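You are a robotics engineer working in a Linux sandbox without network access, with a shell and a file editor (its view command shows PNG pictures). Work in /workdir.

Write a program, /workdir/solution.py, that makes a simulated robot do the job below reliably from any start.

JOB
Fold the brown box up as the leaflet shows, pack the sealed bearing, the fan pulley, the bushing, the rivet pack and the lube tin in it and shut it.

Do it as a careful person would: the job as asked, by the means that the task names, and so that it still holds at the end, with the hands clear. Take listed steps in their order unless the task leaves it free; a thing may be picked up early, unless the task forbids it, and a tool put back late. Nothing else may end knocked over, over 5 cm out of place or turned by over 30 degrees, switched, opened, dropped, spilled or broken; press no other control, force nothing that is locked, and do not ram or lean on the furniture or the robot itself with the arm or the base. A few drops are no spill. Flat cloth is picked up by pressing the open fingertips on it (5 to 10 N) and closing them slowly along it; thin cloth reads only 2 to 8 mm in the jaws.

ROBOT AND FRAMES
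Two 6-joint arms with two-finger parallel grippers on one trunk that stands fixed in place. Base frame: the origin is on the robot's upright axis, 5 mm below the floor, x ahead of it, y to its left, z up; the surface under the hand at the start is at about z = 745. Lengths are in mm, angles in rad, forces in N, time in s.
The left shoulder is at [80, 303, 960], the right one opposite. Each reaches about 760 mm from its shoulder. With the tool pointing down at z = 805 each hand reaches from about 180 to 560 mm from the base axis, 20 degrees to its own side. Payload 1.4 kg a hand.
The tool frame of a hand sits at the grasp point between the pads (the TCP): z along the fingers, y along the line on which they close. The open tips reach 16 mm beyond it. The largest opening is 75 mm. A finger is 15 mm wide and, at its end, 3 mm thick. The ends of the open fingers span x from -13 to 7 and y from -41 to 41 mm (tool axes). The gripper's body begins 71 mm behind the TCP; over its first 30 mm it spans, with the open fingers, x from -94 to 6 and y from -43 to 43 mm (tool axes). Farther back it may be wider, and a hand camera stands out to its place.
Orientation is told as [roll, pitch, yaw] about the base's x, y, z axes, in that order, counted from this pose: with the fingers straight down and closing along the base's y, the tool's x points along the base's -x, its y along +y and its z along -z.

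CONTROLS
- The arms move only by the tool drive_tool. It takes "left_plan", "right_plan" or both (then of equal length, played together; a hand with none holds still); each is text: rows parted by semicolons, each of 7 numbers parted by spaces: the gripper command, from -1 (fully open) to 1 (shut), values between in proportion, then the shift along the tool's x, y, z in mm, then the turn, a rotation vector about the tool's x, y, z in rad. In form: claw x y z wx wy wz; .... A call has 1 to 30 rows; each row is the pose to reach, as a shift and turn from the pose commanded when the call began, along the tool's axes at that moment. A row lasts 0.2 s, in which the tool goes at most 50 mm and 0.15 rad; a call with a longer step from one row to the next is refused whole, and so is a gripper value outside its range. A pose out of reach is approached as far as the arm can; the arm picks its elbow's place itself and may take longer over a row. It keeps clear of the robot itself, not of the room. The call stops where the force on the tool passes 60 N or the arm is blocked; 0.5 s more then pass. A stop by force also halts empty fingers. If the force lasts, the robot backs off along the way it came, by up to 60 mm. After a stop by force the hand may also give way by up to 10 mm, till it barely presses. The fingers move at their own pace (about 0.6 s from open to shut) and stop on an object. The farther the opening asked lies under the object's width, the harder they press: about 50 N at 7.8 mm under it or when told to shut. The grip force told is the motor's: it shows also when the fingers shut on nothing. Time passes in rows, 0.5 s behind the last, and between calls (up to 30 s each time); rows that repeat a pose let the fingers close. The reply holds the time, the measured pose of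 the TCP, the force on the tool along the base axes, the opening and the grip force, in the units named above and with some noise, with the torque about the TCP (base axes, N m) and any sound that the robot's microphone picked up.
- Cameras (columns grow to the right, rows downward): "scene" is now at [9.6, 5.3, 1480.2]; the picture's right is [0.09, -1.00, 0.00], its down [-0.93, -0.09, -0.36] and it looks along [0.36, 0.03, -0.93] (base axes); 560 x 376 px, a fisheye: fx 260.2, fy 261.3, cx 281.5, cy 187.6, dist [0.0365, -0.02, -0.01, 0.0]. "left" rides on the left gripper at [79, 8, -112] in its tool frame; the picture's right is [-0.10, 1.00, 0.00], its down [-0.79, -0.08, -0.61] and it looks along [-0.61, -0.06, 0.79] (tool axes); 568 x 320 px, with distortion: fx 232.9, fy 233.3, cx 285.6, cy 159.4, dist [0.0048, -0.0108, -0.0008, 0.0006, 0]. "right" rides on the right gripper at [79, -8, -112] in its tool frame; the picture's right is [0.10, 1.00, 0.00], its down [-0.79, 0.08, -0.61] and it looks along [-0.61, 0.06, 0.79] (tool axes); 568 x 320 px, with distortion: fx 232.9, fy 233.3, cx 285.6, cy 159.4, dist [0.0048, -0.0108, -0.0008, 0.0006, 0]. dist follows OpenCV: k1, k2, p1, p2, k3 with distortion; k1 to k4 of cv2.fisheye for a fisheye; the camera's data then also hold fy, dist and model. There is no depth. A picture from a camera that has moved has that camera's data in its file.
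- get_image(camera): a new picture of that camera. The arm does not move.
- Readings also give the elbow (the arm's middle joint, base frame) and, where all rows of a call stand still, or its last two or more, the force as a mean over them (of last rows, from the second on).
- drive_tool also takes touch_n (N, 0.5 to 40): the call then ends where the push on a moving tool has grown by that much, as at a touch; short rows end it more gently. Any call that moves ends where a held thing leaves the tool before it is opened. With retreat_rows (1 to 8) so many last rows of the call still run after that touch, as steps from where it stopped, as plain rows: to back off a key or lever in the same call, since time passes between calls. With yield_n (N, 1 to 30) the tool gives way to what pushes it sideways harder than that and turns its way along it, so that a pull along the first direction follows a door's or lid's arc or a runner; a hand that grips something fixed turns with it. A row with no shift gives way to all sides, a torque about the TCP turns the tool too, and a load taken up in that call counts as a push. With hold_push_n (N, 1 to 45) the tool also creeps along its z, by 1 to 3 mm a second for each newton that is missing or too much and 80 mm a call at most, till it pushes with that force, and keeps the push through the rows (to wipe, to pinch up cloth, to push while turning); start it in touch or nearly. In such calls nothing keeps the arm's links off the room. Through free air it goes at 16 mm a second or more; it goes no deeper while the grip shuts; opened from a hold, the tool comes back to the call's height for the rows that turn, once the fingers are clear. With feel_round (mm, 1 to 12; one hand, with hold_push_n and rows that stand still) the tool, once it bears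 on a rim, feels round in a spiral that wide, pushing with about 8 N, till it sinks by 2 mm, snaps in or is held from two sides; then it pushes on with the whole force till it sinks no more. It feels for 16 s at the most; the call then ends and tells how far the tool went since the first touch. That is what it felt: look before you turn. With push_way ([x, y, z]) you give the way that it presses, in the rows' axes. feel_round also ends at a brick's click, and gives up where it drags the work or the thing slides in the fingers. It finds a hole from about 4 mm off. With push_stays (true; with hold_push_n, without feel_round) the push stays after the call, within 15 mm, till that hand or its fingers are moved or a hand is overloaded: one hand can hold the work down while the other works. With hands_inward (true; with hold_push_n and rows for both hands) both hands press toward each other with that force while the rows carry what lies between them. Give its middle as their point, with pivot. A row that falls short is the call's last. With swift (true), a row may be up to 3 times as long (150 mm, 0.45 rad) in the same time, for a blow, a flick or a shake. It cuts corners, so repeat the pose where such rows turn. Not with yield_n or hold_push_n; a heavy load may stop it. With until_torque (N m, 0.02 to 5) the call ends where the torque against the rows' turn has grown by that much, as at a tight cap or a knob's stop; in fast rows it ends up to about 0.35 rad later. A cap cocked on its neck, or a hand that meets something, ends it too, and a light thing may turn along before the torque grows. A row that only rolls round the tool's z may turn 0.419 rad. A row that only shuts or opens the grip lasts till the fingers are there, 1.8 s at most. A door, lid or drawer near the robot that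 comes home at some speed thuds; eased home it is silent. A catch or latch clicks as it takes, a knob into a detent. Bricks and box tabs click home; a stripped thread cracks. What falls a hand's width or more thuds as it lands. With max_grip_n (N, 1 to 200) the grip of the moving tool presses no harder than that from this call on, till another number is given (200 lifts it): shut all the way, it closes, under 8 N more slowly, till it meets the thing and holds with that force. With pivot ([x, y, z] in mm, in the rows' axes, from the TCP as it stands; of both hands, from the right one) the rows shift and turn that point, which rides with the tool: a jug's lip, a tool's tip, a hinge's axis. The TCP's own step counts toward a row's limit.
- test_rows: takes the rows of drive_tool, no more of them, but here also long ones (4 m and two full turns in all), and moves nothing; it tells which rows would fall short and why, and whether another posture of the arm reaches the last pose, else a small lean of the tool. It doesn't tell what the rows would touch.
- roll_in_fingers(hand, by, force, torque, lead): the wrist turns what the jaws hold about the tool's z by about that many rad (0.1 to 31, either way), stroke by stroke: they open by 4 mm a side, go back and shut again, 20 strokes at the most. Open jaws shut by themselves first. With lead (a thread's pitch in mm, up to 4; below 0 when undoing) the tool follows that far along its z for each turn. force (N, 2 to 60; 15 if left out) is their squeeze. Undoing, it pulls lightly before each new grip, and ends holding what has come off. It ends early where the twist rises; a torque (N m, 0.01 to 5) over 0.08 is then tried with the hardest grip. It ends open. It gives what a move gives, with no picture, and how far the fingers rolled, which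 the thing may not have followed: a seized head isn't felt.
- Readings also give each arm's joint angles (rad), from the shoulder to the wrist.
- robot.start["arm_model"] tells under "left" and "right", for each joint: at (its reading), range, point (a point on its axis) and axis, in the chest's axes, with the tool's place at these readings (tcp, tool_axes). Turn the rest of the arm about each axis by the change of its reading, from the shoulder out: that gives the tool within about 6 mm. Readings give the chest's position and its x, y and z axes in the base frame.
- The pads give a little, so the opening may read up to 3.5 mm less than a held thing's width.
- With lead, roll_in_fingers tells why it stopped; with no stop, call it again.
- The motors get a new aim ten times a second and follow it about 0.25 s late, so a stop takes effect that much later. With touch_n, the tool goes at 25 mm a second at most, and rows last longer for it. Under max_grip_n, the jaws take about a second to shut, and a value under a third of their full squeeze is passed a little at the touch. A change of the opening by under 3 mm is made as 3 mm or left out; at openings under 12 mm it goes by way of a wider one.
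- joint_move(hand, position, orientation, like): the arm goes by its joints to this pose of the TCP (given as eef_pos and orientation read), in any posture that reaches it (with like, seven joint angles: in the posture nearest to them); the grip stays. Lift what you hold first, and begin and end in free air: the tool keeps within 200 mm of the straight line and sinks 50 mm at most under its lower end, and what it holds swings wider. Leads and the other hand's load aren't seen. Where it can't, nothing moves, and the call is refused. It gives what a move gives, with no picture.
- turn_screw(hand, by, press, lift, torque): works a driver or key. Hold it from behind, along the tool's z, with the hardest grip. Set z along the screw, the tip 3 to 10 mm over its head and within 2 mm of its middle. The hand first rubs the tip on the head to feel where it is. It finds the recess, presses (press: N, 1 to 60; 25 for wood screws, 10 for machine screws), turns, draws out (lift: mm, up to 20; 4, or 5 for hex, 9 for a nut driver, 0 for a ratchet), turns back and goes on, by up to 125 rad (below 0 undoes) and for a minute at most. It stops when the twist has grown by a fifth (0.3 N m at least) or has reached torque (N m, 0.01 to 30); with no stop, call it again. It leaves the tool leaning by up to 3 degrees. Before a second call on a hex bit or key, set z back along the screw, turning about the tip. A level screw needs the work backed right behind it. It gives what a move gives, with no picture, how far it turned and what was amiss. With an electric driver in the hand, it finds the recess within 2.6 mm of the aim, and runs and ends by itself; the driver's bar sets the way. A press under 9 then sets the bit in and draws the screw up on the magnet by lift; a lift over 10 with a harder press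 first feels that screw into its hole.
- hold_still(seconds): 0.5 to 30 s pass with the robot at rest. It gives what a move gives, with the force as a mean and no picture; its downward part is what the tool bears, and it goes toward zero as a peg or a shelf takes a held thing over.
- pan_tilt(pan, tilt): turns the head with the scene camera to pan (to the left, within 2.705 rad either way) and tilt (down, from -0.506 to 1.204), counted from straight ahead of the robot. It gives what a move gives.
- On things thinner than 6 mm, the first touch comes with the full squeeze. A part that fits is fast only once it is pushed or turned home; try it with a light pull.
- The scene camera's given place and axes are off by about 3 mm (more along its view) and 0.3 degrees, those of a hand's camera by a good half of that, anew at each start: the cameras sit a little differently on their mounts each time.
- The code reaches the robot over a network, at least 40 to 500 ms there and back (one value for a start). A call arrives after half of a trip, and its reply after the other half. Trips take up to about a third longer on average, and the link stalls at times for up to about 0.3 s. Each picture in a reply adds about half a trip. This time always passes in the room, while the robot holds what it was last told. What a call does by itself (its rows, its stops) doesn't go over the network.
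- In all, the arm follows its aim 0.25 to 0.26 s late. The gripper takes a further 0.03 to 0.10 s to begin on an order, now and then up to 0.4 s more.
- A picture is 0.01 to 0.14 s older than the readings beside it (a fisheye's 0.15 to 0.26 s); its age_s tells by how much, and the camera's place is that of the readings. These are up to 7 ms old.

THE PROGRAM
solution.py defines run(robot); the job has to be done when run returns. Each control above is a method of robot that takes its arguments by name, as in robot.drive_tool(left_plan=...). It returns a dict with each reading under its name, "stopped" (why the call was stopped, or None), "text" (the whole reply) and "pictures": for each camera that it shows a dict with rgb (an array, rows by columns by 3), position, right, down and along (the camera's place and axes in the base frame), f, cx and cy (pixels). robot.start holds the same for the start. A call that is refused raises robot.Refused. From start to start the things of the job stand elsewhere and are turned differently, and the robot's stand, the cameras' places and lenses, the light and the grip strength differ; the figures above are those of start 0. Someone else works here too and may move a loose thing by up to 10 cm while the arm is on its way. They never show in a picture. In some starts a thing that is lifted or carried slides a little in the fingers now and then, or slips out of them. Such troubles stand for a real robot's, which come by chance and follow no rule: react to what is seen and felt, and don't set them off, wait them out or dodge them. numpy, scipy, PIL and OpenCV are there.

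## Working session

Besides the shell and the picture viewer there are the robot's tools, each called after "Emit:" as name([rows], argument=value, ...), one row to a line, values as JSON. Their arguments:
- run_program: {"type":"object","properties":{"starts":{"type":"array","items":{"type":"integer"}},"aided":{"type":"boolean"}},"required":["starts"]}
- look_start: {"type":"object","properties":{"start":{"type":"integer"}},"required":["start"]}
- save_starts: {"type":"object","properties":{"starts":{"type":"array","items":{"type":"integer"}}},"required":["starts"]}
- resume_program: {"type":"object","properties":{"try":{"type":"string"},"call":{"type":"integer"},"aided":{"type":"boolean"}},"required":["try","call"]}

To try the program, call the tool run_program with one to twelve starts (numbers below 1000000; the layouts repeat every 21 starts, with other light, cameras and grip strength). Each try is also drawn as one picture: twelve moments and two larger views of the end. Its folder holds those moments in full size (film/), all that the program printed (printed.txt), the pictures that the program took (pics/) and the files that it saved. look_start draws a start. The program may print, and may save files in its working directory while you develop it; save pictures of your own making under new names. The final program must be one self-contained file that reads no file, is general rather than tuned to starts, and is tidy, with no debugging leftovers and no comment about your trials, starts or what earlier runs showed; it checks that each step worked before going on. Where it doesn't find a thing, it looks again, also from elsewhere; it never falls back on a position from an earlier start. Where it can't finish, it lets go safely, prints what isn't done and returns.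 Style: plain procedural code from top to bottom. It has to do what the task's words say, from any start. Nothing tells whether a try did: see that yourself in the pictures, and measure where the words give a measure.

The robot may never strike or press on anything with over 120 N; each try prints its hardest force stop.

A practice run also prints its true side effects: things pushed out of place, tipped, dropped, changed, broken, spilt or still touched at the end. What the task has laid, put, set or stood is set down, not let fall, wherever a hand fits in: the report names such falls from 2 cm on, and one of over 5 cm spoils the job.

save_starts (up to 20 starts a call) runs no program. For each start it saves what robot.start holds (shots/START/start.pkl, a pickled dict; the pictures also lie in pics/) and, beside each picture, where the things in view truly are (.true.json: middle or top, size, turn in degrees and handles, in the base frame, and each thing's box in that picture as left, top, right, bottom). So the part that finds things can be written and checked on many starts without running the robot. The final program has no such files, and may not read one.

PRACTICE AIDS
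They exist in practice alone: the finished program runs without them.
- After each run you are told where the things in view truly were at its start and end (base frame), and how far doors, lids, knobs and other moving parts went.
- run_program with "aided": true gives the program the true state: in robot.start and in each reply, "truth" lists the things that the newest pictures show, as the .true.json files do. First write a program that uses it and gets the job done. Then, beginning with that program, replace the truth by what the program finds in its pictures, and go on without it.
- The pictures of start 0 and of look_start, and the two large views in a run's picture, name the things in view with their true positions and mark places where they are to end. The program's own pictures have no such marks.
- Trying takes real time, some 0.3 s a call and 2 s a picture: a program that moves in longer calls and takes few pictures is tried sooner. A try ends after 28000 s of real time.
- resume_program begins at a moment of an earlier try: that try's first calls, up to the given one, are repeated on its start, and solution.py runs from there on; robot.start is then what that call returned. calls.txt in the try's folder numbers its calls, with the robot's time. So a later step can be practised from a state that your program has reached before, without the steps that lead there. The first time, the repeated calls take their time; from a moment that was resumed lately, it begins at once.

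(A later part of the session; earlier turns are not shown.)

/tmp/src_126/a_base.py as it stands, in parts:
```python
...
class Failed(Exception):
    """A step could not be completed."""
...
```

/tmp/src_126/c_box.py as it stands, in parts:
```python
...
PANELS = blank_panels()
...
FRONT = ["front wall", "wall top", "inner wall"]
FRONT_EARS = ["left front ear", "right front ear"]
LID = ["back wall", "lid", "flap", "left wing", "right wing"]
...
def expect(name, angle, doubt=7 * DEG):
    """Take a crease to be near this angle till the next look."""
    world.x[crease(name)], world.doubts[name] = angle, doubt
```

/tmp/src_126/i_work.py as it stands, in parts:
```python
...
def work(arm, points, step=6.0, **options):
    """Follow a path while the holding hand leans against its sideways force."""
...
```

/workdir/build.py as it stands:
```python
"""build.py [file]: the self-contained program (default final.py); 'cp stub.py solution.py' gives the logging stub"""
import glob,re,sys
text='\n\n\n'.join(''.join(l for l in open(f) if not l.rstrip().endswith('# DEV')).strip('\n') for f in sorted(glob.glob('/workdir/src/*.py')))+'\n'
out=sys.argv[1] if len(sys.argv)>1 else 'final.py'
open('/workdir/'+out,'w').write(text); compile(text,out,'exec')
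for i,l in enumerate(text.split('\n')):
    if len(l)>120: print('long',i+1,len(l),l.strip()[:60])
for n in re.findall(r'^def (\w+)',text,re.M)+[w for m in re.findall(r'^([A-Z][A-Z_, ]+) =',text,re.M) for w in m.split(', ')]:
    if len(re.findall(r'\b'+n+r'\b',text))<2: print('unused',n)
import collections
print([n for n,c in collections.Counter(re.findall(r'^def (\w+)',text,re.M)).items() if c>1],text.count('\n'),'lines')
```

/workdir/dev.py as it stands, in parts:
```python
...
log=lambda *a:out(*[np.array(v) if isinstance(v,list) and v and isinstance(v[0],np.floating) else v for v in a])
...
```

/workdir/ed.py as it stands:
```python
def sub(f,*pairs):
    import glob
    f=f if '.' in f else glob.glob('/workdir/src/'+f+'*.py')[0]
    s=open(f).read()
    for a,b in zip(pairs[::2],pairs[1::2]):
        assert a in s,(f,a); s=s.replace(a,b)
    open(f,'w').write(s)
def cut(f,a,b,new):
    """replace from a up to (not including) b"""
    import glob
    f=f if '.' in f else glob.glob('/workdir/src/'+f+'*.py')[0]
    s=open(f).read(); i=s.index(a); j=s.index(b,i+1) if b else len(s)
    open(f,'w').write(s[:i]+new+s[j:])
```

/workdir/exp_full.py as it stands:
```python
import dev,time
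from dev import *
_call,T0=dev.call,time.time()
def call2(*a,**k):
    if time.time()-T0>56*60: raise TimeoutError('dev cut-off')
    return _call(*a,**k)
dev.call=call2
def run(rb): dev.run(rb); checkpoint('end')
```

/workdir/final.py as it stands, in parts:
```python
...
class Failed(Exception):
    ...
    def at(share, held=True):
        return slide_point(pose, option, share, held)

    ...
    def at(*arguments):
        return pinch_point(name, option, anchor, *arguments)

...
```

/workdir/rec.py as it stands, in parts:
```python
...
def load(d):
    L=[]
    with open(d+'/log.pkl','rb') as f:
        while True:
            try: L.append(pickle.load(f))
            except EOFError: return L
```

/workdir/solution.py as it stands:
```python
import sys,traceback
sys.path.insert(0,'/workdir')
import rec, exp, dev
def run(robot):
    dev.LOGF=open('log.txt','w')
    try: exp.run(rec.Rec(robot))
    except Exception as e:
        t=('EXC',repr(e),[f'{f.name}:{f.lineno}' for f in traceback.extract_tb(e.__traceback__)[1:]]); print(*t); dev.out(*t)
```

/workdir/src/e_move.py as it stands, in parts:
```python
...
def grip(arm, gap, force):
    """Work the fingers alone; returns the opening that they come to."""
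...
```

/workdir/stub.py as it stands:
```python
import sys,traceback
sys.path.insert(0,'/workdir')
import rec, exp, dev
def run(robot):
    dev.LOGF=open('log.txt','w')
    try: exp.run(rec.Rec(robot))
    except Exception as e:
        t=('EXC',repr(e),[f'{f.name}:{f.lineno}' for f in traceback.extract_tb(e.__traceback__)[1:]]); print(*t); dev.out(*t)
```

```bash
cd /workdir && grep -n "^LID\|^FRONT\|^WALLS" src/c_box.py; ./py -c "
from ed import *
cut('g_look','    fixed = FRONT + FRONT_EARS','\n\ndef go_back_to','''    world.doubts = {name: spread for name in list(PANELS)[1:] if name in LID or not world.locked}
''')
"; cat dev.py | head -120; cat rec.py; head -c 600 runs/121_start*/calls.txt | head -12
```

```text
46:WALLS = ["left side", "right side", "front wall"]
47:FRONT = ["front wall", "wall top", "inner wall"]
48:FRONT_EARS = ["left front ear", "right front ear"]
49:LID = ["back wall", "lid", "flap", "left wing", "right wing"]
import glob,os,pickle
D=os.path.dirname(os.path.abspath(__file__))
for f in sorted(glob.glob(D+'/src/*.py')): exec(compile(open(f).read(),f,'exec'))
np.set_printoptions(suppress=True,precision=1,linewidth=200)
SH={'left side':'Ls','right side':'Rs','left front ear':'Lfe','right front ear':'Rfe','left back ear':'Lbe','right back ear':'Rbe','front wall':'F','wall top':'T','inner wall':'I','back wall':'B','lid':'Lid','lid flap':'Fl','left lid wing':'Lw','right lid wing':'Rw'}
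MY={v:k.replace('lid flap','flap').replace('lid wing','wing') for k,v in SH.items()}
def tr(r):
    o={}
    for t in r.get('truth',[]):
        if 'now' in t and t['name'][10:] in SH: o[SH[t['name'][10:]]]=t['now']
        if t['name']=='brown box': o['box']=(*t['centre'],t['yaw'],t['tilt'])
    return o
_seen={}
def trs(r,all=False):
    o=[]
    for k,v in sorted(tr(r).items()):
        v=tuple(int(a) for a in v) if k=='box' else round(v)
        if all or np.abs(np.subtract(_seen.get(k,0),v)).max()>(2 if k=='box' else 1): o.append(f'{k}={v}'.replace(' ','')); _seen[k]=v
    return ' '.join(o)
LOGF=None
def out(*a):
    t=' '.join(' '.join(str(v).split()).replace('[ ','[').replace(', ',',') for v in a)
    if LOGF: LOGF.write(t+'\n'); LOGF.flush()
    else: print(t)
log=lambda *a:out(*[np.array(v) if isinstance(v,list) and v and isinstance(v[0],np.floating) else v for v in a])
def show(a,tag='',t=vec(7,0,16)):
    p,R=tool_pose(a); c,Rb=box_pose()
    I=lambda v:','.join('%d'%round(x) for x in v)
    out(' ',tag,'tip',I(Rb.T@(p+R@t-c)),'F',I(Rb.T@np.array(world.last.get(a.hand+'_contact_force',[0,0,0]))),trs(world.last))
import zlib
def dump(): return zlib.compress(pickle.dumps({k:v for k,v in vars(world).items() if k not in('robot','last')}),1)
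def undump(b): world.strokes={n:[0] for n in PANELS}; vars(world).setdefault('edge_push',3.); vars(world).setdefault('most_push',11.); vars(world).setdefault('locked',False); vars(world).update(pickle.loads(zlib.decompress(b) if b[0]==0x78 else b))
def checkpoint(what):
    if LOGF: open(f'ck_{world.robot.n}.pkl','wb').write(dump())
    out('##',world.robot.n,what,'t%d'%world.robot.t)
def restore(rb,run,n):
    undump(open(glob.glob(f'{D}/runs/{run}*/ck_{n}.pkl')[0],'rb').read()); world.robot=rb; rb.n=n
    if not hasattr(world,'vain_strokes'): world.vain_strokes={k:[] for k in PANELS}
def snapshot(): return {'world':dump()}
def overlay(view,k=2):
    im=cv2.resize(view.picture['rgb'][...,::-1],None,fx=k,fy=k,interpolation=cv2.INTER_CUBIC)
    cs,_=cv2.findContours(cv2.resize(np.uint8(view.hidden>0),None,fx=k,fy=k),cv2.RETR_LIST,cv2.CHAIN_APPROX_NONE); cv2.drawContours(im,cs,-1,(255,0,255),1)
    e=getattr(view,'edges',None) or visible_edges(view,world.x,camera_pose(view,world.x)); off=getattr(view,'offset',np.zeros(len(e.panel)))
    for p,o,b in zip(e.pixels,off,e.beyond):
        cv2.circle(im,tuple(np.int32(((p+.5)*k-.5)*16)),12,(0,255,0) if abs(o)<1.2 else (0,0,255) if np.isfinite(o) else (255,255,0) if b>=0 else (0,255,255),-1,cv2.LINE_AA,4)
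    return im[::-1,::-1].copy() if view.arm else im
def sheet(ims,n=2,f='v/a.png'):
    h=max(i.shape[0] for i in ims); w=max(i.shape[1] for i in ims); ims=[np.pad(i,((0,h-i.shape[0]),(0,w-i.shape[1]),(0,0))) for i in ims]
    while len(ims)%n: ims.append(ims[0]*0)
    cv2.imwrite(f,np.vstack([np.hstack(ims[i:i+n]) for i in range(0,len(ims),n)]))
def why(task,arms=None,blocks=(),touched=None):
    keys=stack([task[1](*o) for o in task[0]]); p,R,gap,force=keys
    touched=(card_blocks() if touched is None else touched)+[table_block()]
    for a in arms or world.arms:
        q=true_joints_for(a,p,R); m=joint_margin(a,q); c=clearance(a,q,gap,fixed_blocks()+list(blocks),touched)
        push=joint_loads(a,q,force)[1]; s=strain(a,q,push); am=joint_margin(a,q+push/STIFFNESS)
        k=np.argmax(np.minimum.reduce([(m-.05)/.2,(c-2)/20,(1.25-s)/.25,(am-.04)/.15]).min(1)); print(a.hand,np.round(task[0][k],2).tolist(),'jm',m[k].round(2).tolist(),'cl',c[k].round(),'strain',s[k].round(2).tolist(),'aim',am[k].round(2).tolist())

TRUE={}; THINGS={}; FRESH={}; world.clicks=0
def note_truth(r):
    t=tr(r); TRUE.update(t); THINGS.update({t['name']:t for t in r.get('truth',[])})
    if r.get('pictures'): FRESH.update(t)
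    else: FRESH.clear()
def part_error(p): return 'err %s'%(p.centre[:2]-THINGS[p.name]['centre'][:2]).round() if p.name in THINGS else ''
_est={}
def compare(q):
    o=[]
    for k,n in MY.items():
        g=round(world.x[crease(n)]/DEG); t=round(FRESH[k]) if k in FRESH else None; g0,t0=_est.get(k,(0,0))
        if abs(g-g0)>2 or t is not None and abs(t-t0)>3: o.append(f'{k}{g}'+(f'({t})' if t is not None and abs(t-g)>2 else '')); _est[k]=g,t0 if t is None else t
    p=world.x[POSE]*[1,1,1/DEG]
    if np.abs(p-_est.get('p',0)).max()>4: o.append('@%d,%d,%d'%tuple(p.round())); _est['p']=p
    if 'box' in FRESH:
        v=FRESH['box']; e=np.r_[world.x[BOX][:3]-v[:3],wrap(world.x[BOX][3]-v[3]*DEG)/DEG]
        if np.abs(e-_est.get('e',99)).max()>3.5: o.append('err%d,%d,%d,%d'%tuple(e.round())); _est['e']=e
    if o or q<.8: out(' L%d'%world.robot.n,'%.2f'%q,*o)
def state(run,n):
    """offline: the world as it was at the last picture up to call n"""
    import rec
    L=rec.load(glob.glob(D+'/runs/'+run+'*')[0])
    undump([x[3] for x in L[1:] if 'world' in x[3] and x[3]['n']<=n][-1]['world']); return L
def patch():
    """older pickles lack the furniture"""
    if hasattr(world,'furniture'):
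        old=bool(world.furniture); del world.furniture; R=turn(EZ,0.03)
        world.table=block((540,0,table_height()),(360,620,.1),R) if old else block((600,0,table_height()),(300,500,.1))
        foot=vec(650,30,table_height()); world.walls=[]; world.table_warmth=-.1
        world.leaflet=[block(foot + R @ vec(87, 0, 125), (153, 222, 3), R @ turn(EY, -55 * DEG)),block(foot + R @ vec(140, 0, 50), (70, 215, 50), R)]*old
        for a in world.arms: a.table_warmth=-.1
def plan_view(tag='',extra=()):
    k=.26; im=np.full((270,380,3),255,np.uint8); P=lambda p:np.int32(np.stack([190-k*p[...,1],265-k*p[...,0]],-1)*16)
    def rect(b,c,t=1): cv2.polylines(im,[P(b[:3]+(vec((1,1,0),(1,-1,0),(-1,-1,0),(-1,1,0))*b[3:6])@b[7:].reshape(3,3).T)],True,c,t,cv2.LINE_AA,4)
    rect(world.table,(200,120,0)); rect(PLINTH,(0,0,0)); [rect(b,(120,120,120)) for b in world.leaflet[:1]]
    for a in world.arms: cv2.circle(im,tuple(P(a.shoulder)),int(480*k*16),(200,255,200),1,cv2.LINE_AA,4)
    for x,c in [(world.x,(40,100,180))]+[(e,(0,170,0)) for e in extra]:
        for n,it in PANELS.items(): cv2.polylines(im,[P(np.array([panel_point(n,p,x) for p in it.outline]))],True,c,1,cv2.LINE_AA,4)
    for n,p in world.parts.items(): cv2.circle(im,tuple(P(p.centre)),int(p.size[0]/2*k*16),{'s':(130,130,130),'f':(0,0,0),'b':(0,180,220),'r':(0,0,255),'l':(255,0,0)}[n[0]],-1,cv2.LINE_AA,4)
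    cv2.putText(im,str(tag),(3,14),0,.5,(0,0,0)); im[0]=im[:,0]=0
    return im
def restore_at(rb,run,n):
    """the world at any call of an earlier run"""
    import rec
    for name,k,r,note in rec.load(glob.glob(D+'/runs/'+run+'*')[0])[1:]:
        if note['n']>n: break
        if 'world' in note: undump(note['world'])
        for arm in getattr(world,'arms',[]):
            if 'left_eef_pos' in r: read_arm(arm,r)
            if arm.hand+'_plan' in k:
                row=np.array(k[arm.hand+'_plan'].split(';')[-1].split(),float); p,R=chain(arm,arm.command)[:2]
                arm.command=solve_joints(arm,p+R@row[1:4],R@rot(row[4:])); arm.gap=37.5*(1-row[0])
    world.robot=rb; rb.n=n; world.last=rb.start
    for arm in world.arms: arm.aim=here(arm)
def tips(a,tag=''):
    p,R=tool_pose(a); c,Rb=box_pose(); I=lambda v:','.join('%.0f'%x for x in v)
    t=[Rb.T@(p+R@vec(1+6*np.sign(-R[2,0]),s*a.read_gap/2,16)-c) for s in(-1,1)]
    out(tag,*['%s,%.1f'%(I(v[:2]),v[2]) for v in t],'gap',a.read_gap,a.read_grip,'F',I(Rb.T@world.last.get(a.hand+'_contact_force',np.zeros(3))),'T',I(100*Rb.T@world.last.get(a.hand+'_wrist_torque',np.zeros(3))),trs(world.last))
def hem_state(arm,tag):
    t=tr(world.last); p,R=tool_pose(arm); c,Rb=box_pose()
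    out(' ',tag,'tip',(Rb.T@(p+R@vec(-5,0,16)-c)+[0,91.5,0]).round(),'rail',(Rb.T@(p+R@RAIL-c)+[0,91.5,0]).round(),'gap',arm.read_gap,arm.read_grip,'F',(Rb.T@world.last.get(arm.hand+'_contact_force',np.zeros(3))).round(),[t.get(k) for k in('F','T','I','Ls')],t.get('box'))

import pickle,time
class Rec:
    def __init__(s,robot):
        s.r=robot; s.start=robot.start; s.Refused=robot.Refused; s.f=open('log.pkl','wb'); s.note={}; s.n=0; s.t=0
        pickle.dump(('start',{},robot.start,{}),s.f)
    def __getattr__(s,name):
        fn=getattr(s.r,name)
        def g(**k):
            t=time.time(); r=fn(**k); s.n+=1; s.t=r.get('time',s.t)
            pickle.dump((name,k,r,dict(s.note,wall=time.time()-t,n=s.n)),s.f); s.f.flush(); s.note={}
            return r
        return g
def load(d):
    L=[]
    with open(d+'/log.pkl','rb') as f:
        while True:
            try: L.append(pickle.load(f))
            except EOFError: return L
==> runs/121_start210/calls.txt <==
1 0.9 s joint_move
2 1.7 s joint_move
3 3.6 s drive_tool
4 5.7 s drive_tool
5 7.0 s pan_tilt
6 9.5 s drive_tool
7 9.6 s get_image
8 12.2 s drive_tool
9 14.7 s drive_tool
10 14.8 s get_image
11 17.4 s drive_tool
```

```bash
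cd /workdir && cat > /tmp/a.py <<'EOF'
import sys,re,glob; sys.path.insert(0,'/workdir')
import rec
for d in sorted(glob.glob('runs/126*'))[4:10]:
    C=[(int(a),w) for a,w in re.findall(r'## (\d+) (.*) t\d',open(d+'/log.txt').read())]
    S=[(a,b) for (a,w),(b,_) in zip(C,C[1:]) if 'raise the back' in w]
    print(d,[min(r['left_finger_gap'],r['right_finger_gap']) for name,k,r,note in rec.load(d)[1:] if k.get('max_grip_n')==20 and any(a<note['n']<=b for a,b in S)])
EOF
./py /tmp/a.py; cp exp_full.py exp.py; python build.py /tmp/solution_127.py; cp -r src /tmp/src_127; python -m pyflakes /tmp/solution_127.py 2>&1 | head; df -h /workdir | tail -1
```

```text
runs/126_start235 [7.9, 40.5]
runs/126_start236 [3.1, 40.5]
runs/126_start238 [8.2, 40.5]
runs/126_start241 [2.6, 40.3]
runs/126_start247 [7.8, 39.9, 8.1, 40.2, 9.6, 39.9, 8.1, 40.2, 2.1, 39.9, 9.0, 39.9, 8.7, 39.9, 7.8, 39.9, 6.9, 40.2, 0.3, 40.2]
runs/126_start248 [2.2, 40.5, 50.3]
python3.13: No module named pyflakes
/dev/vda        252G   24G   58G  30% /
Traceback (most recent call last):
  File "/workdir/build.py", line 5, in <module>
    open('/workdir/'+out,'w').write(text); compile(text,out,'exec')
    ~~~~^^^^^^^^^^^^^^^^^^^^^
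FileNotFoundError: [Errno 2] No such file or directory: '/workdir//tmp/solution_127.py'
```

```bash
cd /workdir && ./py -c "
from ed import *
sub('j_fold','''    if grip(arm, 0, 20) < 1:
        expect(\"flap\", flap / 2)
        raise Failed(\"the fingers missed the flap\")
    work(arm, [at(option, now, 0) for now in np.linspace(0, top, 10)], 15)
''','''    grip(arm, 0, 20)
    work(arm, [at(option, now, 0) for now in np.linspace(0, top, 10)], 15)
    if arm.read_gap < 1:
        expect(\"flap\", flap / 2)
        raise Failed(\"the fingers missed the flap\")
''')
"; python build.py built.py && cp built.py /tmp/solution_127.py; rm -r /tmp/src_127; cp -r src /tmp/src_127; wc built.py
```

```text
[] 2857 lines
  2857  17475 132213 built.py
```

Emit:
run_program(starts=[252,253,254,255,256,257,258,259,260,261,262,263])

```text
start 252: the program ran to its end; ended at 1921 s after 919 calls; force stops 0; side effects: none; picture: runs/127_start252/film.png
truly, at the start (base frame, mm): brown box middle [442.0, -243.0, 746.0], turned 20.0 degrees; sealed bearing middle [250.0, -423.0, 753.0], turned 36.0 degrees; brown box inside top [441.0, -242.0, 748.0], turned 20.0 degrees; fan pulley middle [346.0, -598.0, 755.0], turned -125.0 degrees; bushing middle [340.0, -443.0, 753.0], turned 142.0 degrees; rivet pack middle [586.0, 59.0, 754.0], turned 164.0 degrees; lube tin middle [520.0, 286.0, 755.0], turned 0.0 degrees; brown box left front ear middle [364.0, -396.0, 746.0], turned to -0.0 degrees (shut 90.0, open 0.0); brown box left side middle [324.0, -286.0, 746.0], turned to 0.0 degrees (shut 90.0, open 0.0); brown box front wall middle [481.0, -352.0, 746.0], turned to -0.0 degrees (shut 90.0, open 0.0); brown box wall top middle [490.0, -378.0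, 746.0], turned to -0.0 degrees (shut 90.0, open 0.0); brown box inner wall middle [500.0, -403.0, 746.0], turned to 0.0 degrees (shut 90.0, open 0.0); brown box left back ear middle [285.0, -177.0, 746.0], turned to 0.0 degrees (shut 90.0, open 0.0); brown box back wall middle [403.0, -134.0, 746.0], turned to -0.0 degrees (shut 90.0, open 0.0); brown box lid flap middle [329.0, 69.0, 746.0], turned to 0.0 degrees (shut 90.0, open 0.0); brown box right front ear middle [600.0, -311.0, 746.0], turned to -0.0 degrees (shut 90.0, open 0.0)
truly, at the end (base frame, mm): brown box wall top middle [386.0, -204.0, 795.0], turned to 81.2 degrees (shut 90.0, open 0.0); brown box front wall middle [385.0, -207.0, 770.0], turned to 89.5 degrees (shut 90.0, open 0.0); brown box inner wall middle [387.0, -200.0, 772.0], turned to 97.8 degrees (shut 90.0, open 0.0); brown box left side middle [321.0, -86.0, 770.0], turned to 91.0 degrees (shut 90.0, open 0.0); brown box left lid wing middle [329.0, -84.0, 772.0], turned to 99.2 degrees (shut 90.0, open 0.0); brown box lid middle [419.0, -114.0, 791.0], turned to 94.6 degrees (shut 90.0, open 0.0); brown box right side middle [511.0, -155.0, 770.0], turned to 90.8 degrees (shut 90.0, open 0.0); brown box left back ear middle [377.0, -12.0, 770.0], turned to 89.5 degrees (shut 90.0, open 0.0); brown box back wall middle [448.0, -34.0, 770.0], turned to 87.6 degrees (shut 90.0, open 0.0)
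truly, parts that move: brown box left front ear turns from 90 (shut) to 0 (open) degrees: -0 at the start, -8.3 to 138 on the way, 89.6 at the end; brown box left side turns from 90 (shut) to 0 (open) degrees: 0 at the start, 0 to 138.5 on the way, 91 at the end; brown box front wall turns from 90 (shut) to 0 (open) degrees: -0 at the start, -0.1 to 91.5 on the way, 89.5 at the end; brown box wall top turns from 90 (shut) to 0 (open) degrees: -0 at the start, -0.2 to 83.2 on the way, 81.2 at the end; brown box inner wall turns from 90 (shut) to 0 (open) degrees: 0 at the start, -0.1 to 122.5 on the way, 97.8 at the end; brown box left back ear turns from 90 (shut) to 0 (open) degrees: 0 at the start, -8.3 to 154.3 on the way, 89.5 at the end; brown box back wall turns from 90 (shut) to 0 (open) degrees: -0 at the start, -0.2 to 90.5 on the way, 87.6 at the end; brown box lid flap turns from 90 (shut) to 0 (open) degrees: 0 at the start, 0 to 113.9 on the way, 85.1 at the end

start 253: the program ran to its end; ended at 1967 s after 872 calls; force stops 0; side effects: none; picture: runs/127_start253/film.png
truly, at the start (base frame, mm): brown box middle [468.0, -57.0, 733.0], turned 175.0 degrees; sealed bearing middle [652.0, -416.0, 740.0], turned 12.0 degrees; brown box inside top [468.0, -58.0, 735.0], turned 175.0 degrees; fan pulley middle [220.0, -195.0, 743.0], turned -76.0 degrees; bushing middle [302.0, -420.0, 740.0], turned 161.0 degrees; rivet pack middle [491.0, 331.0, 743.0], turned -155.0 degrees; lube tin middle [322.0, 203.0, 742.0], turned -17.0 degrees; brown box right lid wing middle [334.0, -276.0, 733.0], turned to 0.0 degrees (shut 90.0, open 0.0); brown box lid middle [450.0, -282.0, 733.0], turned to 0.0 degrees (shut 90.0, open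 0.0); brown box lid flap middle [441.0, -388.0, 733.0], turned to 0.0 degrees (shut 90.0, open 0.0); brown box back wall middle [459.0, -172.0, 733.0], turned to -0.0 degrees (shut 90.0, open 0.0); brown box right back ear middle [334.0, -161.0, 733.0], turned to 0.0 degrees (shut 90.0, open 0.0); brown box left lid wing middle [565.0, -295.0, 733.0], turned to 0.0 degrees (shut 90.0, open 0.0); brown box right front ear middle [353.0, 71.0, 733.0], turned to -0.0 degrees (shut 90.0, open 0.0); brown box right side middle [343.0, -46.0, 733.0], turned to 0.0 degrees (shut 90.0, open 0.0); brown box left back ear middle [584.0, -182.0, 733.0], turned to 0.0 degrees (shut 90.0, open 0.0)
truly, at the end (base frame, mm): brown box wall top middle [398.0, 176.0, 782.0], turned to 81.3 degrees (shut 90.0, open 0.0); brown box front wall middle [397.0, 179.0, 758.0], turned to 89.5 degrees (shut 90.0, open 0.0); brown box inner wall middle [400.0, 172.0, 759.0], turned to 97.7 degrees (shut 90.0, open 0.0); brown box right side middle [339.0, 55.0, 758.0], turned to 90.0 degrees (shut 90.0, open 0.0); brown box right lid wing middle [347.0, 54.0, 760.0], turned to 96.7 degrees (shut 90.0, open 0.0); brown box lid middle [435.0, 88.0, 778.0], turned to 93.7 degrees (shut 90.0, open 0.0); brown box right back ear middle [398.0, -16.0, 757.0], turned to 91.5 degrees (shut 90.0, open 0.0); brown box left side middle [526.0, 133.0, 758.0], turned to 89.5 degrees (shut 90.0, open 0.0)
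truly, parts that move: brown box right lid wing turns from 90 (shut) to 0 (open) degrees: 0 at the start, 0 to 162.5 on the way, 96.7 at the end; brown box lid turns from 90 (shut) to 0 (open) degrees: 0 at the start, -0.7 to 93.7 on the way, 93.7 at the end; brown box lid flap turns from 90 (shut) to 0 (open) degrees: 0 at the start, 0 to 107.7 on the way, 86.2 at the end; brown box back wall turns from 90 (shut) to 0 (open) degrees: -0 at the start, -0.2 to 90.6 on the way, 88.5 at the end; brown box right back ear turns from 90 (shut) to 0 (open) degrees: 0 at the start, 0 to 154.9 on the way, 91.5 at the end; brown box left lid wing turns from 90 (shut) to 0 (open) degrees: 0 at the start, -0.1 to 165.8 on the way, 98.6 at the end; brown box right front ear turns from 90 (shut) to 0 (open) degrees: -0 at the start, -8.2 to 140.7 on the way, 89.6 at the end; brown box right side turns from 90 (shut) to 0 (open) degrees: 0 at the start, 0 to 138.4 on the way, 90 at the end
pack the rivet pack: the rivet pack is not where it was seen

start 254: the program ran to its end; ended at 2115 s after 897 calls; force stops 0; side effects: none; picture: runs/127_start254/film.png
truly, at the start (base frame, mm): brown box middle [445.0, 58.0, 748.0], turned 33.0 degrees; sealed bearing middle [600.0, -205.0, 755.0], turned -58.0 degrees; brown box inside top [444.0, 59.0, 749.0], turned 33.0 degrees; fan pulley middle [757.0, -238.0, 757.0], turned -114.0 degrees; bushing middle [387.0, -320.0, 755.0], turned 138.0 degrees; rivet pack middle [629.0, 542.0, 757.0], turned -161.0 degrees; lube tin middle [702.0, 434.0, 757.0], turned 161.0 degrees; brown box left side middle [340.0, -11.0, 748.0], turned to 0.0 degrees (shut 90.0, open 0.0); brown box left front ear middle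 [404.0, -109.0, 748.0], turned to -0.0 degrees (shut 90.0, open 0.0); brown box left back ear middle [277.0, 86.0, 748.0], turned to 0.0 degrees (shut 90.0, open 0.0); brown box lid flap middle [264.0, 337.0, 748.0], turned to 0.0 degrees (shut 90.0, open 0.0); brown box front wall middle [508.0, -39.0, 748.0], turned to -0.0 degrees (shut 90.0, open 0.0); brown box back wall middle [382.0, 155.0, 748.0], turned to -0.0 degrees (shut 90.0, open 0.0); brown box wall top middle [523.0, -62.0, 748.0], turned to -0.0 degrees (shut 90.0, open 0.0); brown box left lid wing middle [223.0, 187.0, 748.0], turned to 0.0 degrees (shut 90.0, open 0.0); brown box inner wall middle [538.0, -85.0, 748.0], turned to -0.0 degrees (shut 90.0, open 0.0)
truly, at the end (base frame, mm): brown box wall top middle [393.0, -186.0, 796.0], turned to 86.9 degrees (shut 90.0, open 0.0); brown box front wall middle [391.0, -190.0, 772.0], turned to 89.4 degrees (shut 90.0, open 0.0); brown box inner wall middle [394.0, -183.0, 773.0], turned to 92.2 degrees (shut 90.0, open 0.0); brown box left side middle [333.0, -66.0, 772.0], turned to 90.2 degrees (shut 90.0, open 0.0); brown box left lid wing middle [340.0, -66.0, 775.0], turned to 96.1 degrees (shut 90.0, open 0.0); brown box lid middle [429.0, -100.0, 794.0], turned to 91.5 degrees (shut 90.0, open 0.0); brown box right side middle [521.0, -144.0, 772.0], turned to 89.2 degrees (shut 90.0, open 0.0); brown box back wall middle [462.0, -20.0, 772.0], turned to 89.6 degrees (shut 90.0, open 0.0)
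truly, parts that move: brown box left side turns from 90 (shut) to 0 (open) degrees: 0 at the start, 0 to 139 on the way, 90.2 at the end; brown box left front ear turns from 90 (shut) to 0 (open) degrees: -0 at the start, -9.4 to 142 on the way, 89.6 at the end; brown box left back ear turns from 90 (shut) to 0 (open) degrees: 0 at the start, -9.4 to 154.9 on the way, 91.6 at the end; brown box lid flap turns from 90 (shut) to 0 (open) degrees: 0 at the start, 0 to 109.7 on the way, 88.6 at the end; brown box front wall turns from 90 (shut) to 0 (open) degrees: -0 at the start, -1.1 to 90.6 on the way, 89.4 at the end; brown box back wall turns from 90 (shut) to 0 (open) degrees: -0 at the start, -1 to 90.6 on the way, 89.6 at the end; brown box wall top turns from 90 (shut) to 0 (open) degrees: -0 at the start, -1.7 to 89.1 on the way, 86.9 at the end; brown box left lid wing turns from 90 (shut) to 0 (open) degrees: 0 at the start, 0 to 161.3 on the way, 96.1 at the end

start 255: the program ran to its end; ended at 2053 s after 1008 calls; force stops 0; side effects: none; picture: runs/127_start255/film.png
truly, at the start (base frame, mm): brown box middle [429.0, 8.0, 743.0], turned -15.0 degrees; sealed bearing middle [442.0, -344.0, 750.0], turned 105.0 degrees; brown box inside top [429.0, 10.0, 745.0], turned -15.0 degrees; fan pulley middle [350.0, -216.0, 753.0], turned 54.0 degrees; bushing middle [439.0, -233.0, 751.0], turned -102.0 degrees; rivet pack middle [650.0, 190.0, 753.0], turned 104.0 degrees; lube tin middle [411.0, 428.0, 751.0], turned -175.0 degrees; brown box left front ear middle [278.0, -74.0, 743.0], turned to 0.0 degrees (shut 90.0, open 0.0); brown box inner wall middle [386.0, -157.0, 743.0], turned to 0.0 degrees (shut 90.0,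 open 0.0); brown box wall top middle [393.0, -131.0, 743.0], turned to 0.0 degrees (shut 90.0, open 0.0); brown box front wall middle [400.0, -104.0, 743.0], turned to -0.0 degrees (shut 90.0, open 0.0); brown box left lid wing middle [375.0, 259.0, 743.0], turned to 0.0 degrees (shut 90.0, open 0.0); brown box left side middle [307.0, 40.0, 743.0], turned to 0.0 degrees (shut 90.0, open 0.0); brown box right front ear middle [521.0, -137.0, 743.0], turned to 0.0 degrees (shut 90.0, open 0.0); brown box lid flap middle [513.0, 329.0, 743.0], turned to 0.0 degrees (shut 90.0, open 0.0); brown box right side middle [551.0, -24.0, 743.0], turned to 0.0 degrees (shut 90.0, open 0.0)
truly, at the end (base frame, mm): brown box wall top middle [397.0, -214.0, 792.0], turned to 80.7 degrees (shut 90.0, open 0.0); brown box front wall middle [396.0, -217.0, 767.0], turned to 89.5 degrees (shut 90.0, open 0.0); brown box inner wall middle [398.0, -210.0, 769.0], turned to 98.4 degrees (shut 90.0, open 0.0); brown box left side middle [328.0, -98.0, 767.0], turned to 89.6 degrees (shut 90.0, open 0.0); brown box left lid wing middle [336.0, -96.0, 769.0], turned to 95.4 degrees (shut 90.0, open 0.0); brown box lid middle [427.0, -124.0, 788.0], turned to 94.4 degrees (shut 90.0, open 0.0); brown box left back ear middle [382.0, -23.0, 767.0], turned to 89.4 degrees (shut 90.0, open 0.0); brown box right side middle [521.0, -162.0, 767.0], turned to 89.6 degrees (shut 90.0, open 0.0); brown box back wall middle [454.0, -42.0, 767.0], turned to 87.7 degrees (shut 90.0, open 0.0)
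truly, parts that move: brown box left front ear turns from 90 (shut) to 0 (open) degrees: 0 at the start, -20.2 to 137.3 on the way, 89.6 at the end; brown box inner wall turns from 90 (shut) to 0 (open) degrees: 0 at the start, 0 to 123.3 on the way, 98.4 at the end; brown box wall top turns from 90 (shut) to 0 (open) degrees: 0 at the start, -1.1 to 82.5 on the way, 80.7 at the end; brown box front wall turns from 90 (shut) to 0 (open) degrees: -0 at the start, -0.1 to 90.6 on the way, 89.5 at the end; brown box left lid wing turns from 90 (shut) to 0 (open) degrees: 0 at the start, 0 to 161.3 on the way, 95.4 at the end; brown box left side turns from 90 (shut) to 0 (open) degrees: 0 at the start, 0 to 143.3 on the way, 89.6 at the end; brown box right front ear turns from 90 (shut) to 0 (open) degrees: 0 at the start, -4 to 144.9 on the way, 89.6 at the end; brown box lid flap turns from 90 (shut) to 0 (open) degrees: 0 at the start, 0 to 107.9 on the way, 85.3 at the end

start 256: the program ran to its end; ended at 2013 s after 911 calls; force stops 0; side effects: none; picture: runs/127_start256/film.png
truly, at the start (base frame, mm): brown box middle [460.0, -89.0, 745.0], turned 140.0 degrees; sealed bearing middle [485.0, -551.0, 752.0], turned -164.0 degrees; brown box inside top [459.0, -90.0, 746.0], turned 140.0 degrees; fan pulley middle [478.0, -659.0, 755.0], turned 87.0 degrees; bushing middle [379.0, -568.0, 752.0], turned 168.0 degrees; rivet pack middle [430.0, 173.0, 754.0], turned -62.0 degrees; lube tin middle [714.0, 34.0, 753.0], turned 6.0 degrees; brown box right front ear middle [439.0, 82.0, 745.0], turned to -0.0 degrees (shut 90.0, open 0.0); brown box lid flap middle [248.0, -344.0, 745.0], turned to 0.0 degrees (shut 90.0,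 open 0.0); brown box right side middle [364.0, -9.0, 745.0], turned to 0.0 degrees (shut 90.0, open 0.0); brown box left lid wing middle [402.0, -339.0, 745.0], turned to 0.0 degrees (shut 90.0, open 0.0); brown box lid middle [316.0, -263.0, 745.0], turned to -0.0 degrees (shut 90.0, open 0.0)
truly, at the end (base frame, mm): brown box wall top middle [446.0, 150.0, 793.0], turned to 84.9 degrees (shut 90.0, open 0.0); brown box front wall middle [446.0, 153.0, 769.0], turned to 89.4 degrees (shut 90.0, open 0.0); brown box inner wall middle [447.0, 146.0, 770.0], turned to 94.2 degrees (shut 90.0, open 0.0); brown box right side middle [365.0, 42.0, 769.0], turned to 89.8 degrees (shut 90.0, open 0.0); brown box right lid wing middle [373.0, 39.0, 772.0], turned to 97.8 degrees (shut 90.0, open 0.0); brown box lid middle [466.0, 56.0, 790.0], turned to 94.2 degrees (shut 90.0, open 0.0); brown box right back ear middle [410.0, -39.0, 769.0], turned to 89.6 degrees (shut 90.0, open 0.0)
truly, parts that move: brown box right front ear turns from 90 (shut) to 0 (open) degrees: -0 at the start, -24.6 to 137 on the way, 89.9 at the end; brown box lid flap turns from 90 (shut) to 0 (open) degrees: 0 at the start, 0 to 106.6 on the way, 85.6 at the end; brown box right side turns from 90 (shut) to 0 (open) degrees: 0 at the start, 0 to 144.9 on the way, 89.8 at the end; brown box left lid wing turns from 90 (shut) to 0 (open) degrees: 0 at the start, 0 to 162.2 on the way, 96 at the end; brown box lid turns from 90 (shut) to 0 (open) degrees: -0 at the start, -0.8 to 94.2 on the way, 94.2 at the end; brown box right lid wing turns from 90 (shut) to 0 (open) degrees: 0 at the start, 0 to 164.9 on the way, 97.8 at the end; brown box back wall turns from 90 (shut) to 0 (open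) degrees: -0 at the start, -0.3 to 90.6 on the way, 87.5 at the end; brown box right back ear turns from 90 (shut) to 0 (open) degrees: 0 at the start, -24.6 to 152.4 on the way, 89.6 at the end
pack the rivet pack: the rivet pack has moved

start 257: the program ran to its end; ended at 1870 s after 936 calls; force stops 0; side effects: none; picture: runs/127_start257/film.png
truly, at the start (base frame, mm): brown box middle [488.0, -5.0, 742.0], turned 25.0 degrees; sealed bearing middle [440.0, -351.0, 749.0], turned 67.0 degrees; brown box inside top [488.0, -3.0, 744.0], turned 25.0 degrees; fan pulley middle [611.0, -279.0, 752.0], turned -5.0 degrees; bushing middle [417.0, -261.0, 749.0], turned 170.0 degrees; rivet pack middle [348.0, 424.0, 752.0], turned -70.0 degrees; lube tin middle [521.0, 423.0, 750.0], turned -58.0 degrees; brown box left front ear middle [424.0, -164.0, 742.0], turned to -0.0 degrees (shut 90.0, open 0.0); brown box left side middle [375.0, -58.0, 742.0], turned to 0.0 degrees (shut 90.0, open 0.0); brown box left lid wing middle [286.0, 154.0, 742.0], turned to 0.0 degrees (shut 90.0, open 0.0); brown box left back ear middle [326.0, 47.0, 742.0], turned to 0.0 degrees (shut 90.0, open 0.0); brown box lid middle [393.0, 200.0, 742.0], turned to 0.0 degrees (shut 90.0, open 0.0); brown box front wall middle [537.0, -109.0, 742.0], turned to -0.0 degrees (shut 90.0, open 0.0); brown box wall top middle [549.0, -134.0, 742.0], turned to -0.0 degrees (shut 90.0, open 0.0); brown box inner wall middle [560.0, -159.0, 742.0], turned to 0.0 degrees (shut 90.0, open 0.0); brown box back wall middle [439.0, 100.0, 742.0], turned to -0.0 degrees (shut 90.0, open 0.0)
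truly, at the end (base frame, mm): brown box wall top middle [387.0, -190.0, 791.0], turned to 79.3 degrees (shut 90.0, open 0.0); brown box front wall middle [385.0, -194.0, 766.0], turned to 89.5 degrees (shut 90.0, open 0.0); brown box inner wall middle [388.0, -187.0, 768.0], turned to 99.7 degrees (shut 90.0, open 0.0); brown box left side middle [322.0, -72.0, 766.0], turned to 90.0 degrees (shut 90.0, open 0.0); brown box left lid wing middle [329.0, -71.0, 768.0], turned to 96.3 degrees (shut 90.0, open 0.0); brown box lid middle [419.0, -102.0, 787.0], turned to 93.6 degrees (shut 90.0, open 0.0); brown box right side middle [513.0, -143.0, 766.0], turned to 89.5 degrees (shut 90.0, open 0.0); brown box left back ear middle [378.0, 1.0, 766.0], turned to 89.5 degrees (shut 90.0, open 0.0); brown box back wall middle [449.0, -21.0, 766.0], turned to 88.5 degrees (shut 90.0, open 0.0)
truly, parts that move: brown box left front ear turns from 90 (shut) to 0 (open) degrees: -0 at the start, -16 to 138.7 on the way, 89.6 at the end; brown box left side turns from 90 (shut) to 0 (open) degrees: 0 at the start, 0 to 141.8 on the way, 90 at the end; brown box left lid wing turns from 90 (shut) to 0 (open) degrees: 0 at the start, 0 to 162.5 on the way, 96.3 at the end; brown box left back ear turns from 90 (shut) to 0 (open) degrees: 0 at the start, -16 to 154.3 on the way, 89.5 at the end; brown box lid turns from 90 (shut) to 0 (open) degrees: 0 at the start, -0.7 to 93.6 on the way, 93.6 at the end; brown box front wall turns from 90 (shut) to 0 (open) degrees: -0 at the start, -1.5 to 90.7 on the way, 89.5 at the end; brown box wall top turns from 90 (shut) to 0 (open) degrees: -0 at the start, -0.1 to 81.2 on the way, 79.3 at the end; brown box inner wall turns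 from 90 (shut) to 0 (open) degrees: 0 at the start, -0.5 to 124.3 on the way, 99.7 at the end
pack the bushing: the bushing has moved

start 258: the program ran to its end; ended at 2079 s after 901 calls; force stops 0; side effects: none; picture: runs/127_start258/film.png
truly, at the start (base frame, mm): brown box middle [477.0, 45.0, 733.0], turned -24.0 degrees; sealed bearing middle [610.0, -186.0, 740.0], turned -79.0 degrees; brown box inside top [478.0, 46.0, 734.0], turned -24.0 degrees; fan pulley middle [392.0, -250.0, 742.0], turned 65.0 degrees; bushing middle [447.0, -372.0, 740.0], turned 111.0 degrees; rivet pack middle [353.0, 332.0, 743.0], turned 172.0 degrees; lube tin middle [381.0, 547.0, 742.0], turned 67.0 degrees; brown box left back ear middle [410.0, 201.0, 733.0], turned to 0.0 degrees (shut 90.0, open 0.0); brown box inner wall middle [407.0, -110.0, 733.0], turned to 0.0 degrees (shut 90.0, open 0.0); brown box wall top middle [418.0, -86.0, 733.0], turned to -0.0 degrees (shut 90.0, open 0.0); brown box left side middle [363.0, 97.0, 733.0], turned to 0.0 degrees (shut 90.0, open 0.0); brown box front wall middle [430.0, -61.0, 733.0], turned to -0.0 degrees (shut 90.0, open 0.0); brown box left lid wing middle [466.0, 302.0, 733.0], turned to 0.0 degrees (shut 90.0, open 0.0); brown box left front ear middle [314.0, -10.0, 733.0], turned to -0.0 degrees (shut 90.0, open 0.0); brown box back wall middle [525.0, 150.0, 733.0], turned to -0.0 degrees (shut 90.0, open 0.0); brown box right front ear middle [543.0, -114.0, 733.0], turned to -0.0 degrees (shut 90.0, open 0.0)
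truly, at the end (base frame, mm): brown box wall top middle [391.0, -187.0, 782.0], turned to 78.8 degrees (shut 90.0, open 0.0); brown box front wall middle [390.0, -190.0, 757.0], turned to 89.5 degrees (shut 90.0, open 0.0); brown box inner wall middle [392.0, -183.0, 759.0], turned to 100.2 degrees (shut 90.0, open 0.0); brown box left side middle [332.0, -65.0, 757.0], turned to 89.5 degrees (shut 90.0, open 0.0); brown box left lid wing middle [341.0, -64.0, 759.0], turned to 97.7 degrees (shut 90.0, open 0.0); brown box lid middle [428.0, -99.0, 778.0], turned to 94.6 degrees (shut 90.0, open 0.0); brown box right side middle [519.0, -145.0, 757.0], turned to 90.6 degrees (shut 90.0, open 0.0); brown box left back ear middle [392.0, 5.0, 757.0], turned to 89.6 degrees (shut 90.0, open 0.0); brown box back wall middle [462.0, -20.0, 757.0], turned to 87.6 degrees (shut 90.0, open 0.0)
truly, parts that move: brown box left back ear turns from 90 (shut) to 0 (open) degrees: 0 at the start, -13.3 to 152.7 on the way, 89.6 at the end; brown box inner wall turns from 90 (shut) to 0 (open) degrees: 0 at the start, 0 to 122.3 on the way, 100.2 at the end; brown box wall top turns from 90 (shut) to 0 (open) degrees: -0 at the start, -1.1 to 80.6 on the way, 78.8 at the end; brown box left side turns from 90 (shut) to 0 (open) degrees: 0 at the start, 0 to 140.9 on the way, 89.5 at the end; brown box front wall turns from 90 (shut) to 0 (open) degrees: -0 at the start, -0.1 to 91 on the way, 89.5 at the end; brown box left lid wing turns from 90 (shut) to 0 (open) degrees: 0 at the start, 0 to 164.5 on the way, 97.7 at the end; brown box left front ear turns from 90 (shut) to 0 (open) degrees: -0 at the start, -13.3 to 137.3 on the way, 89.6 at the end; brown box back wall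 turns from 90 (shut) to 0 (open) degrees: -0 at the start, -0.6 to 90.5 on the way, 87.6 at the end

start 259: the program ran to its end; ended at 914 s after 416 calls; force stops 0; side effects: none; picture: runs/127_start259/film.png
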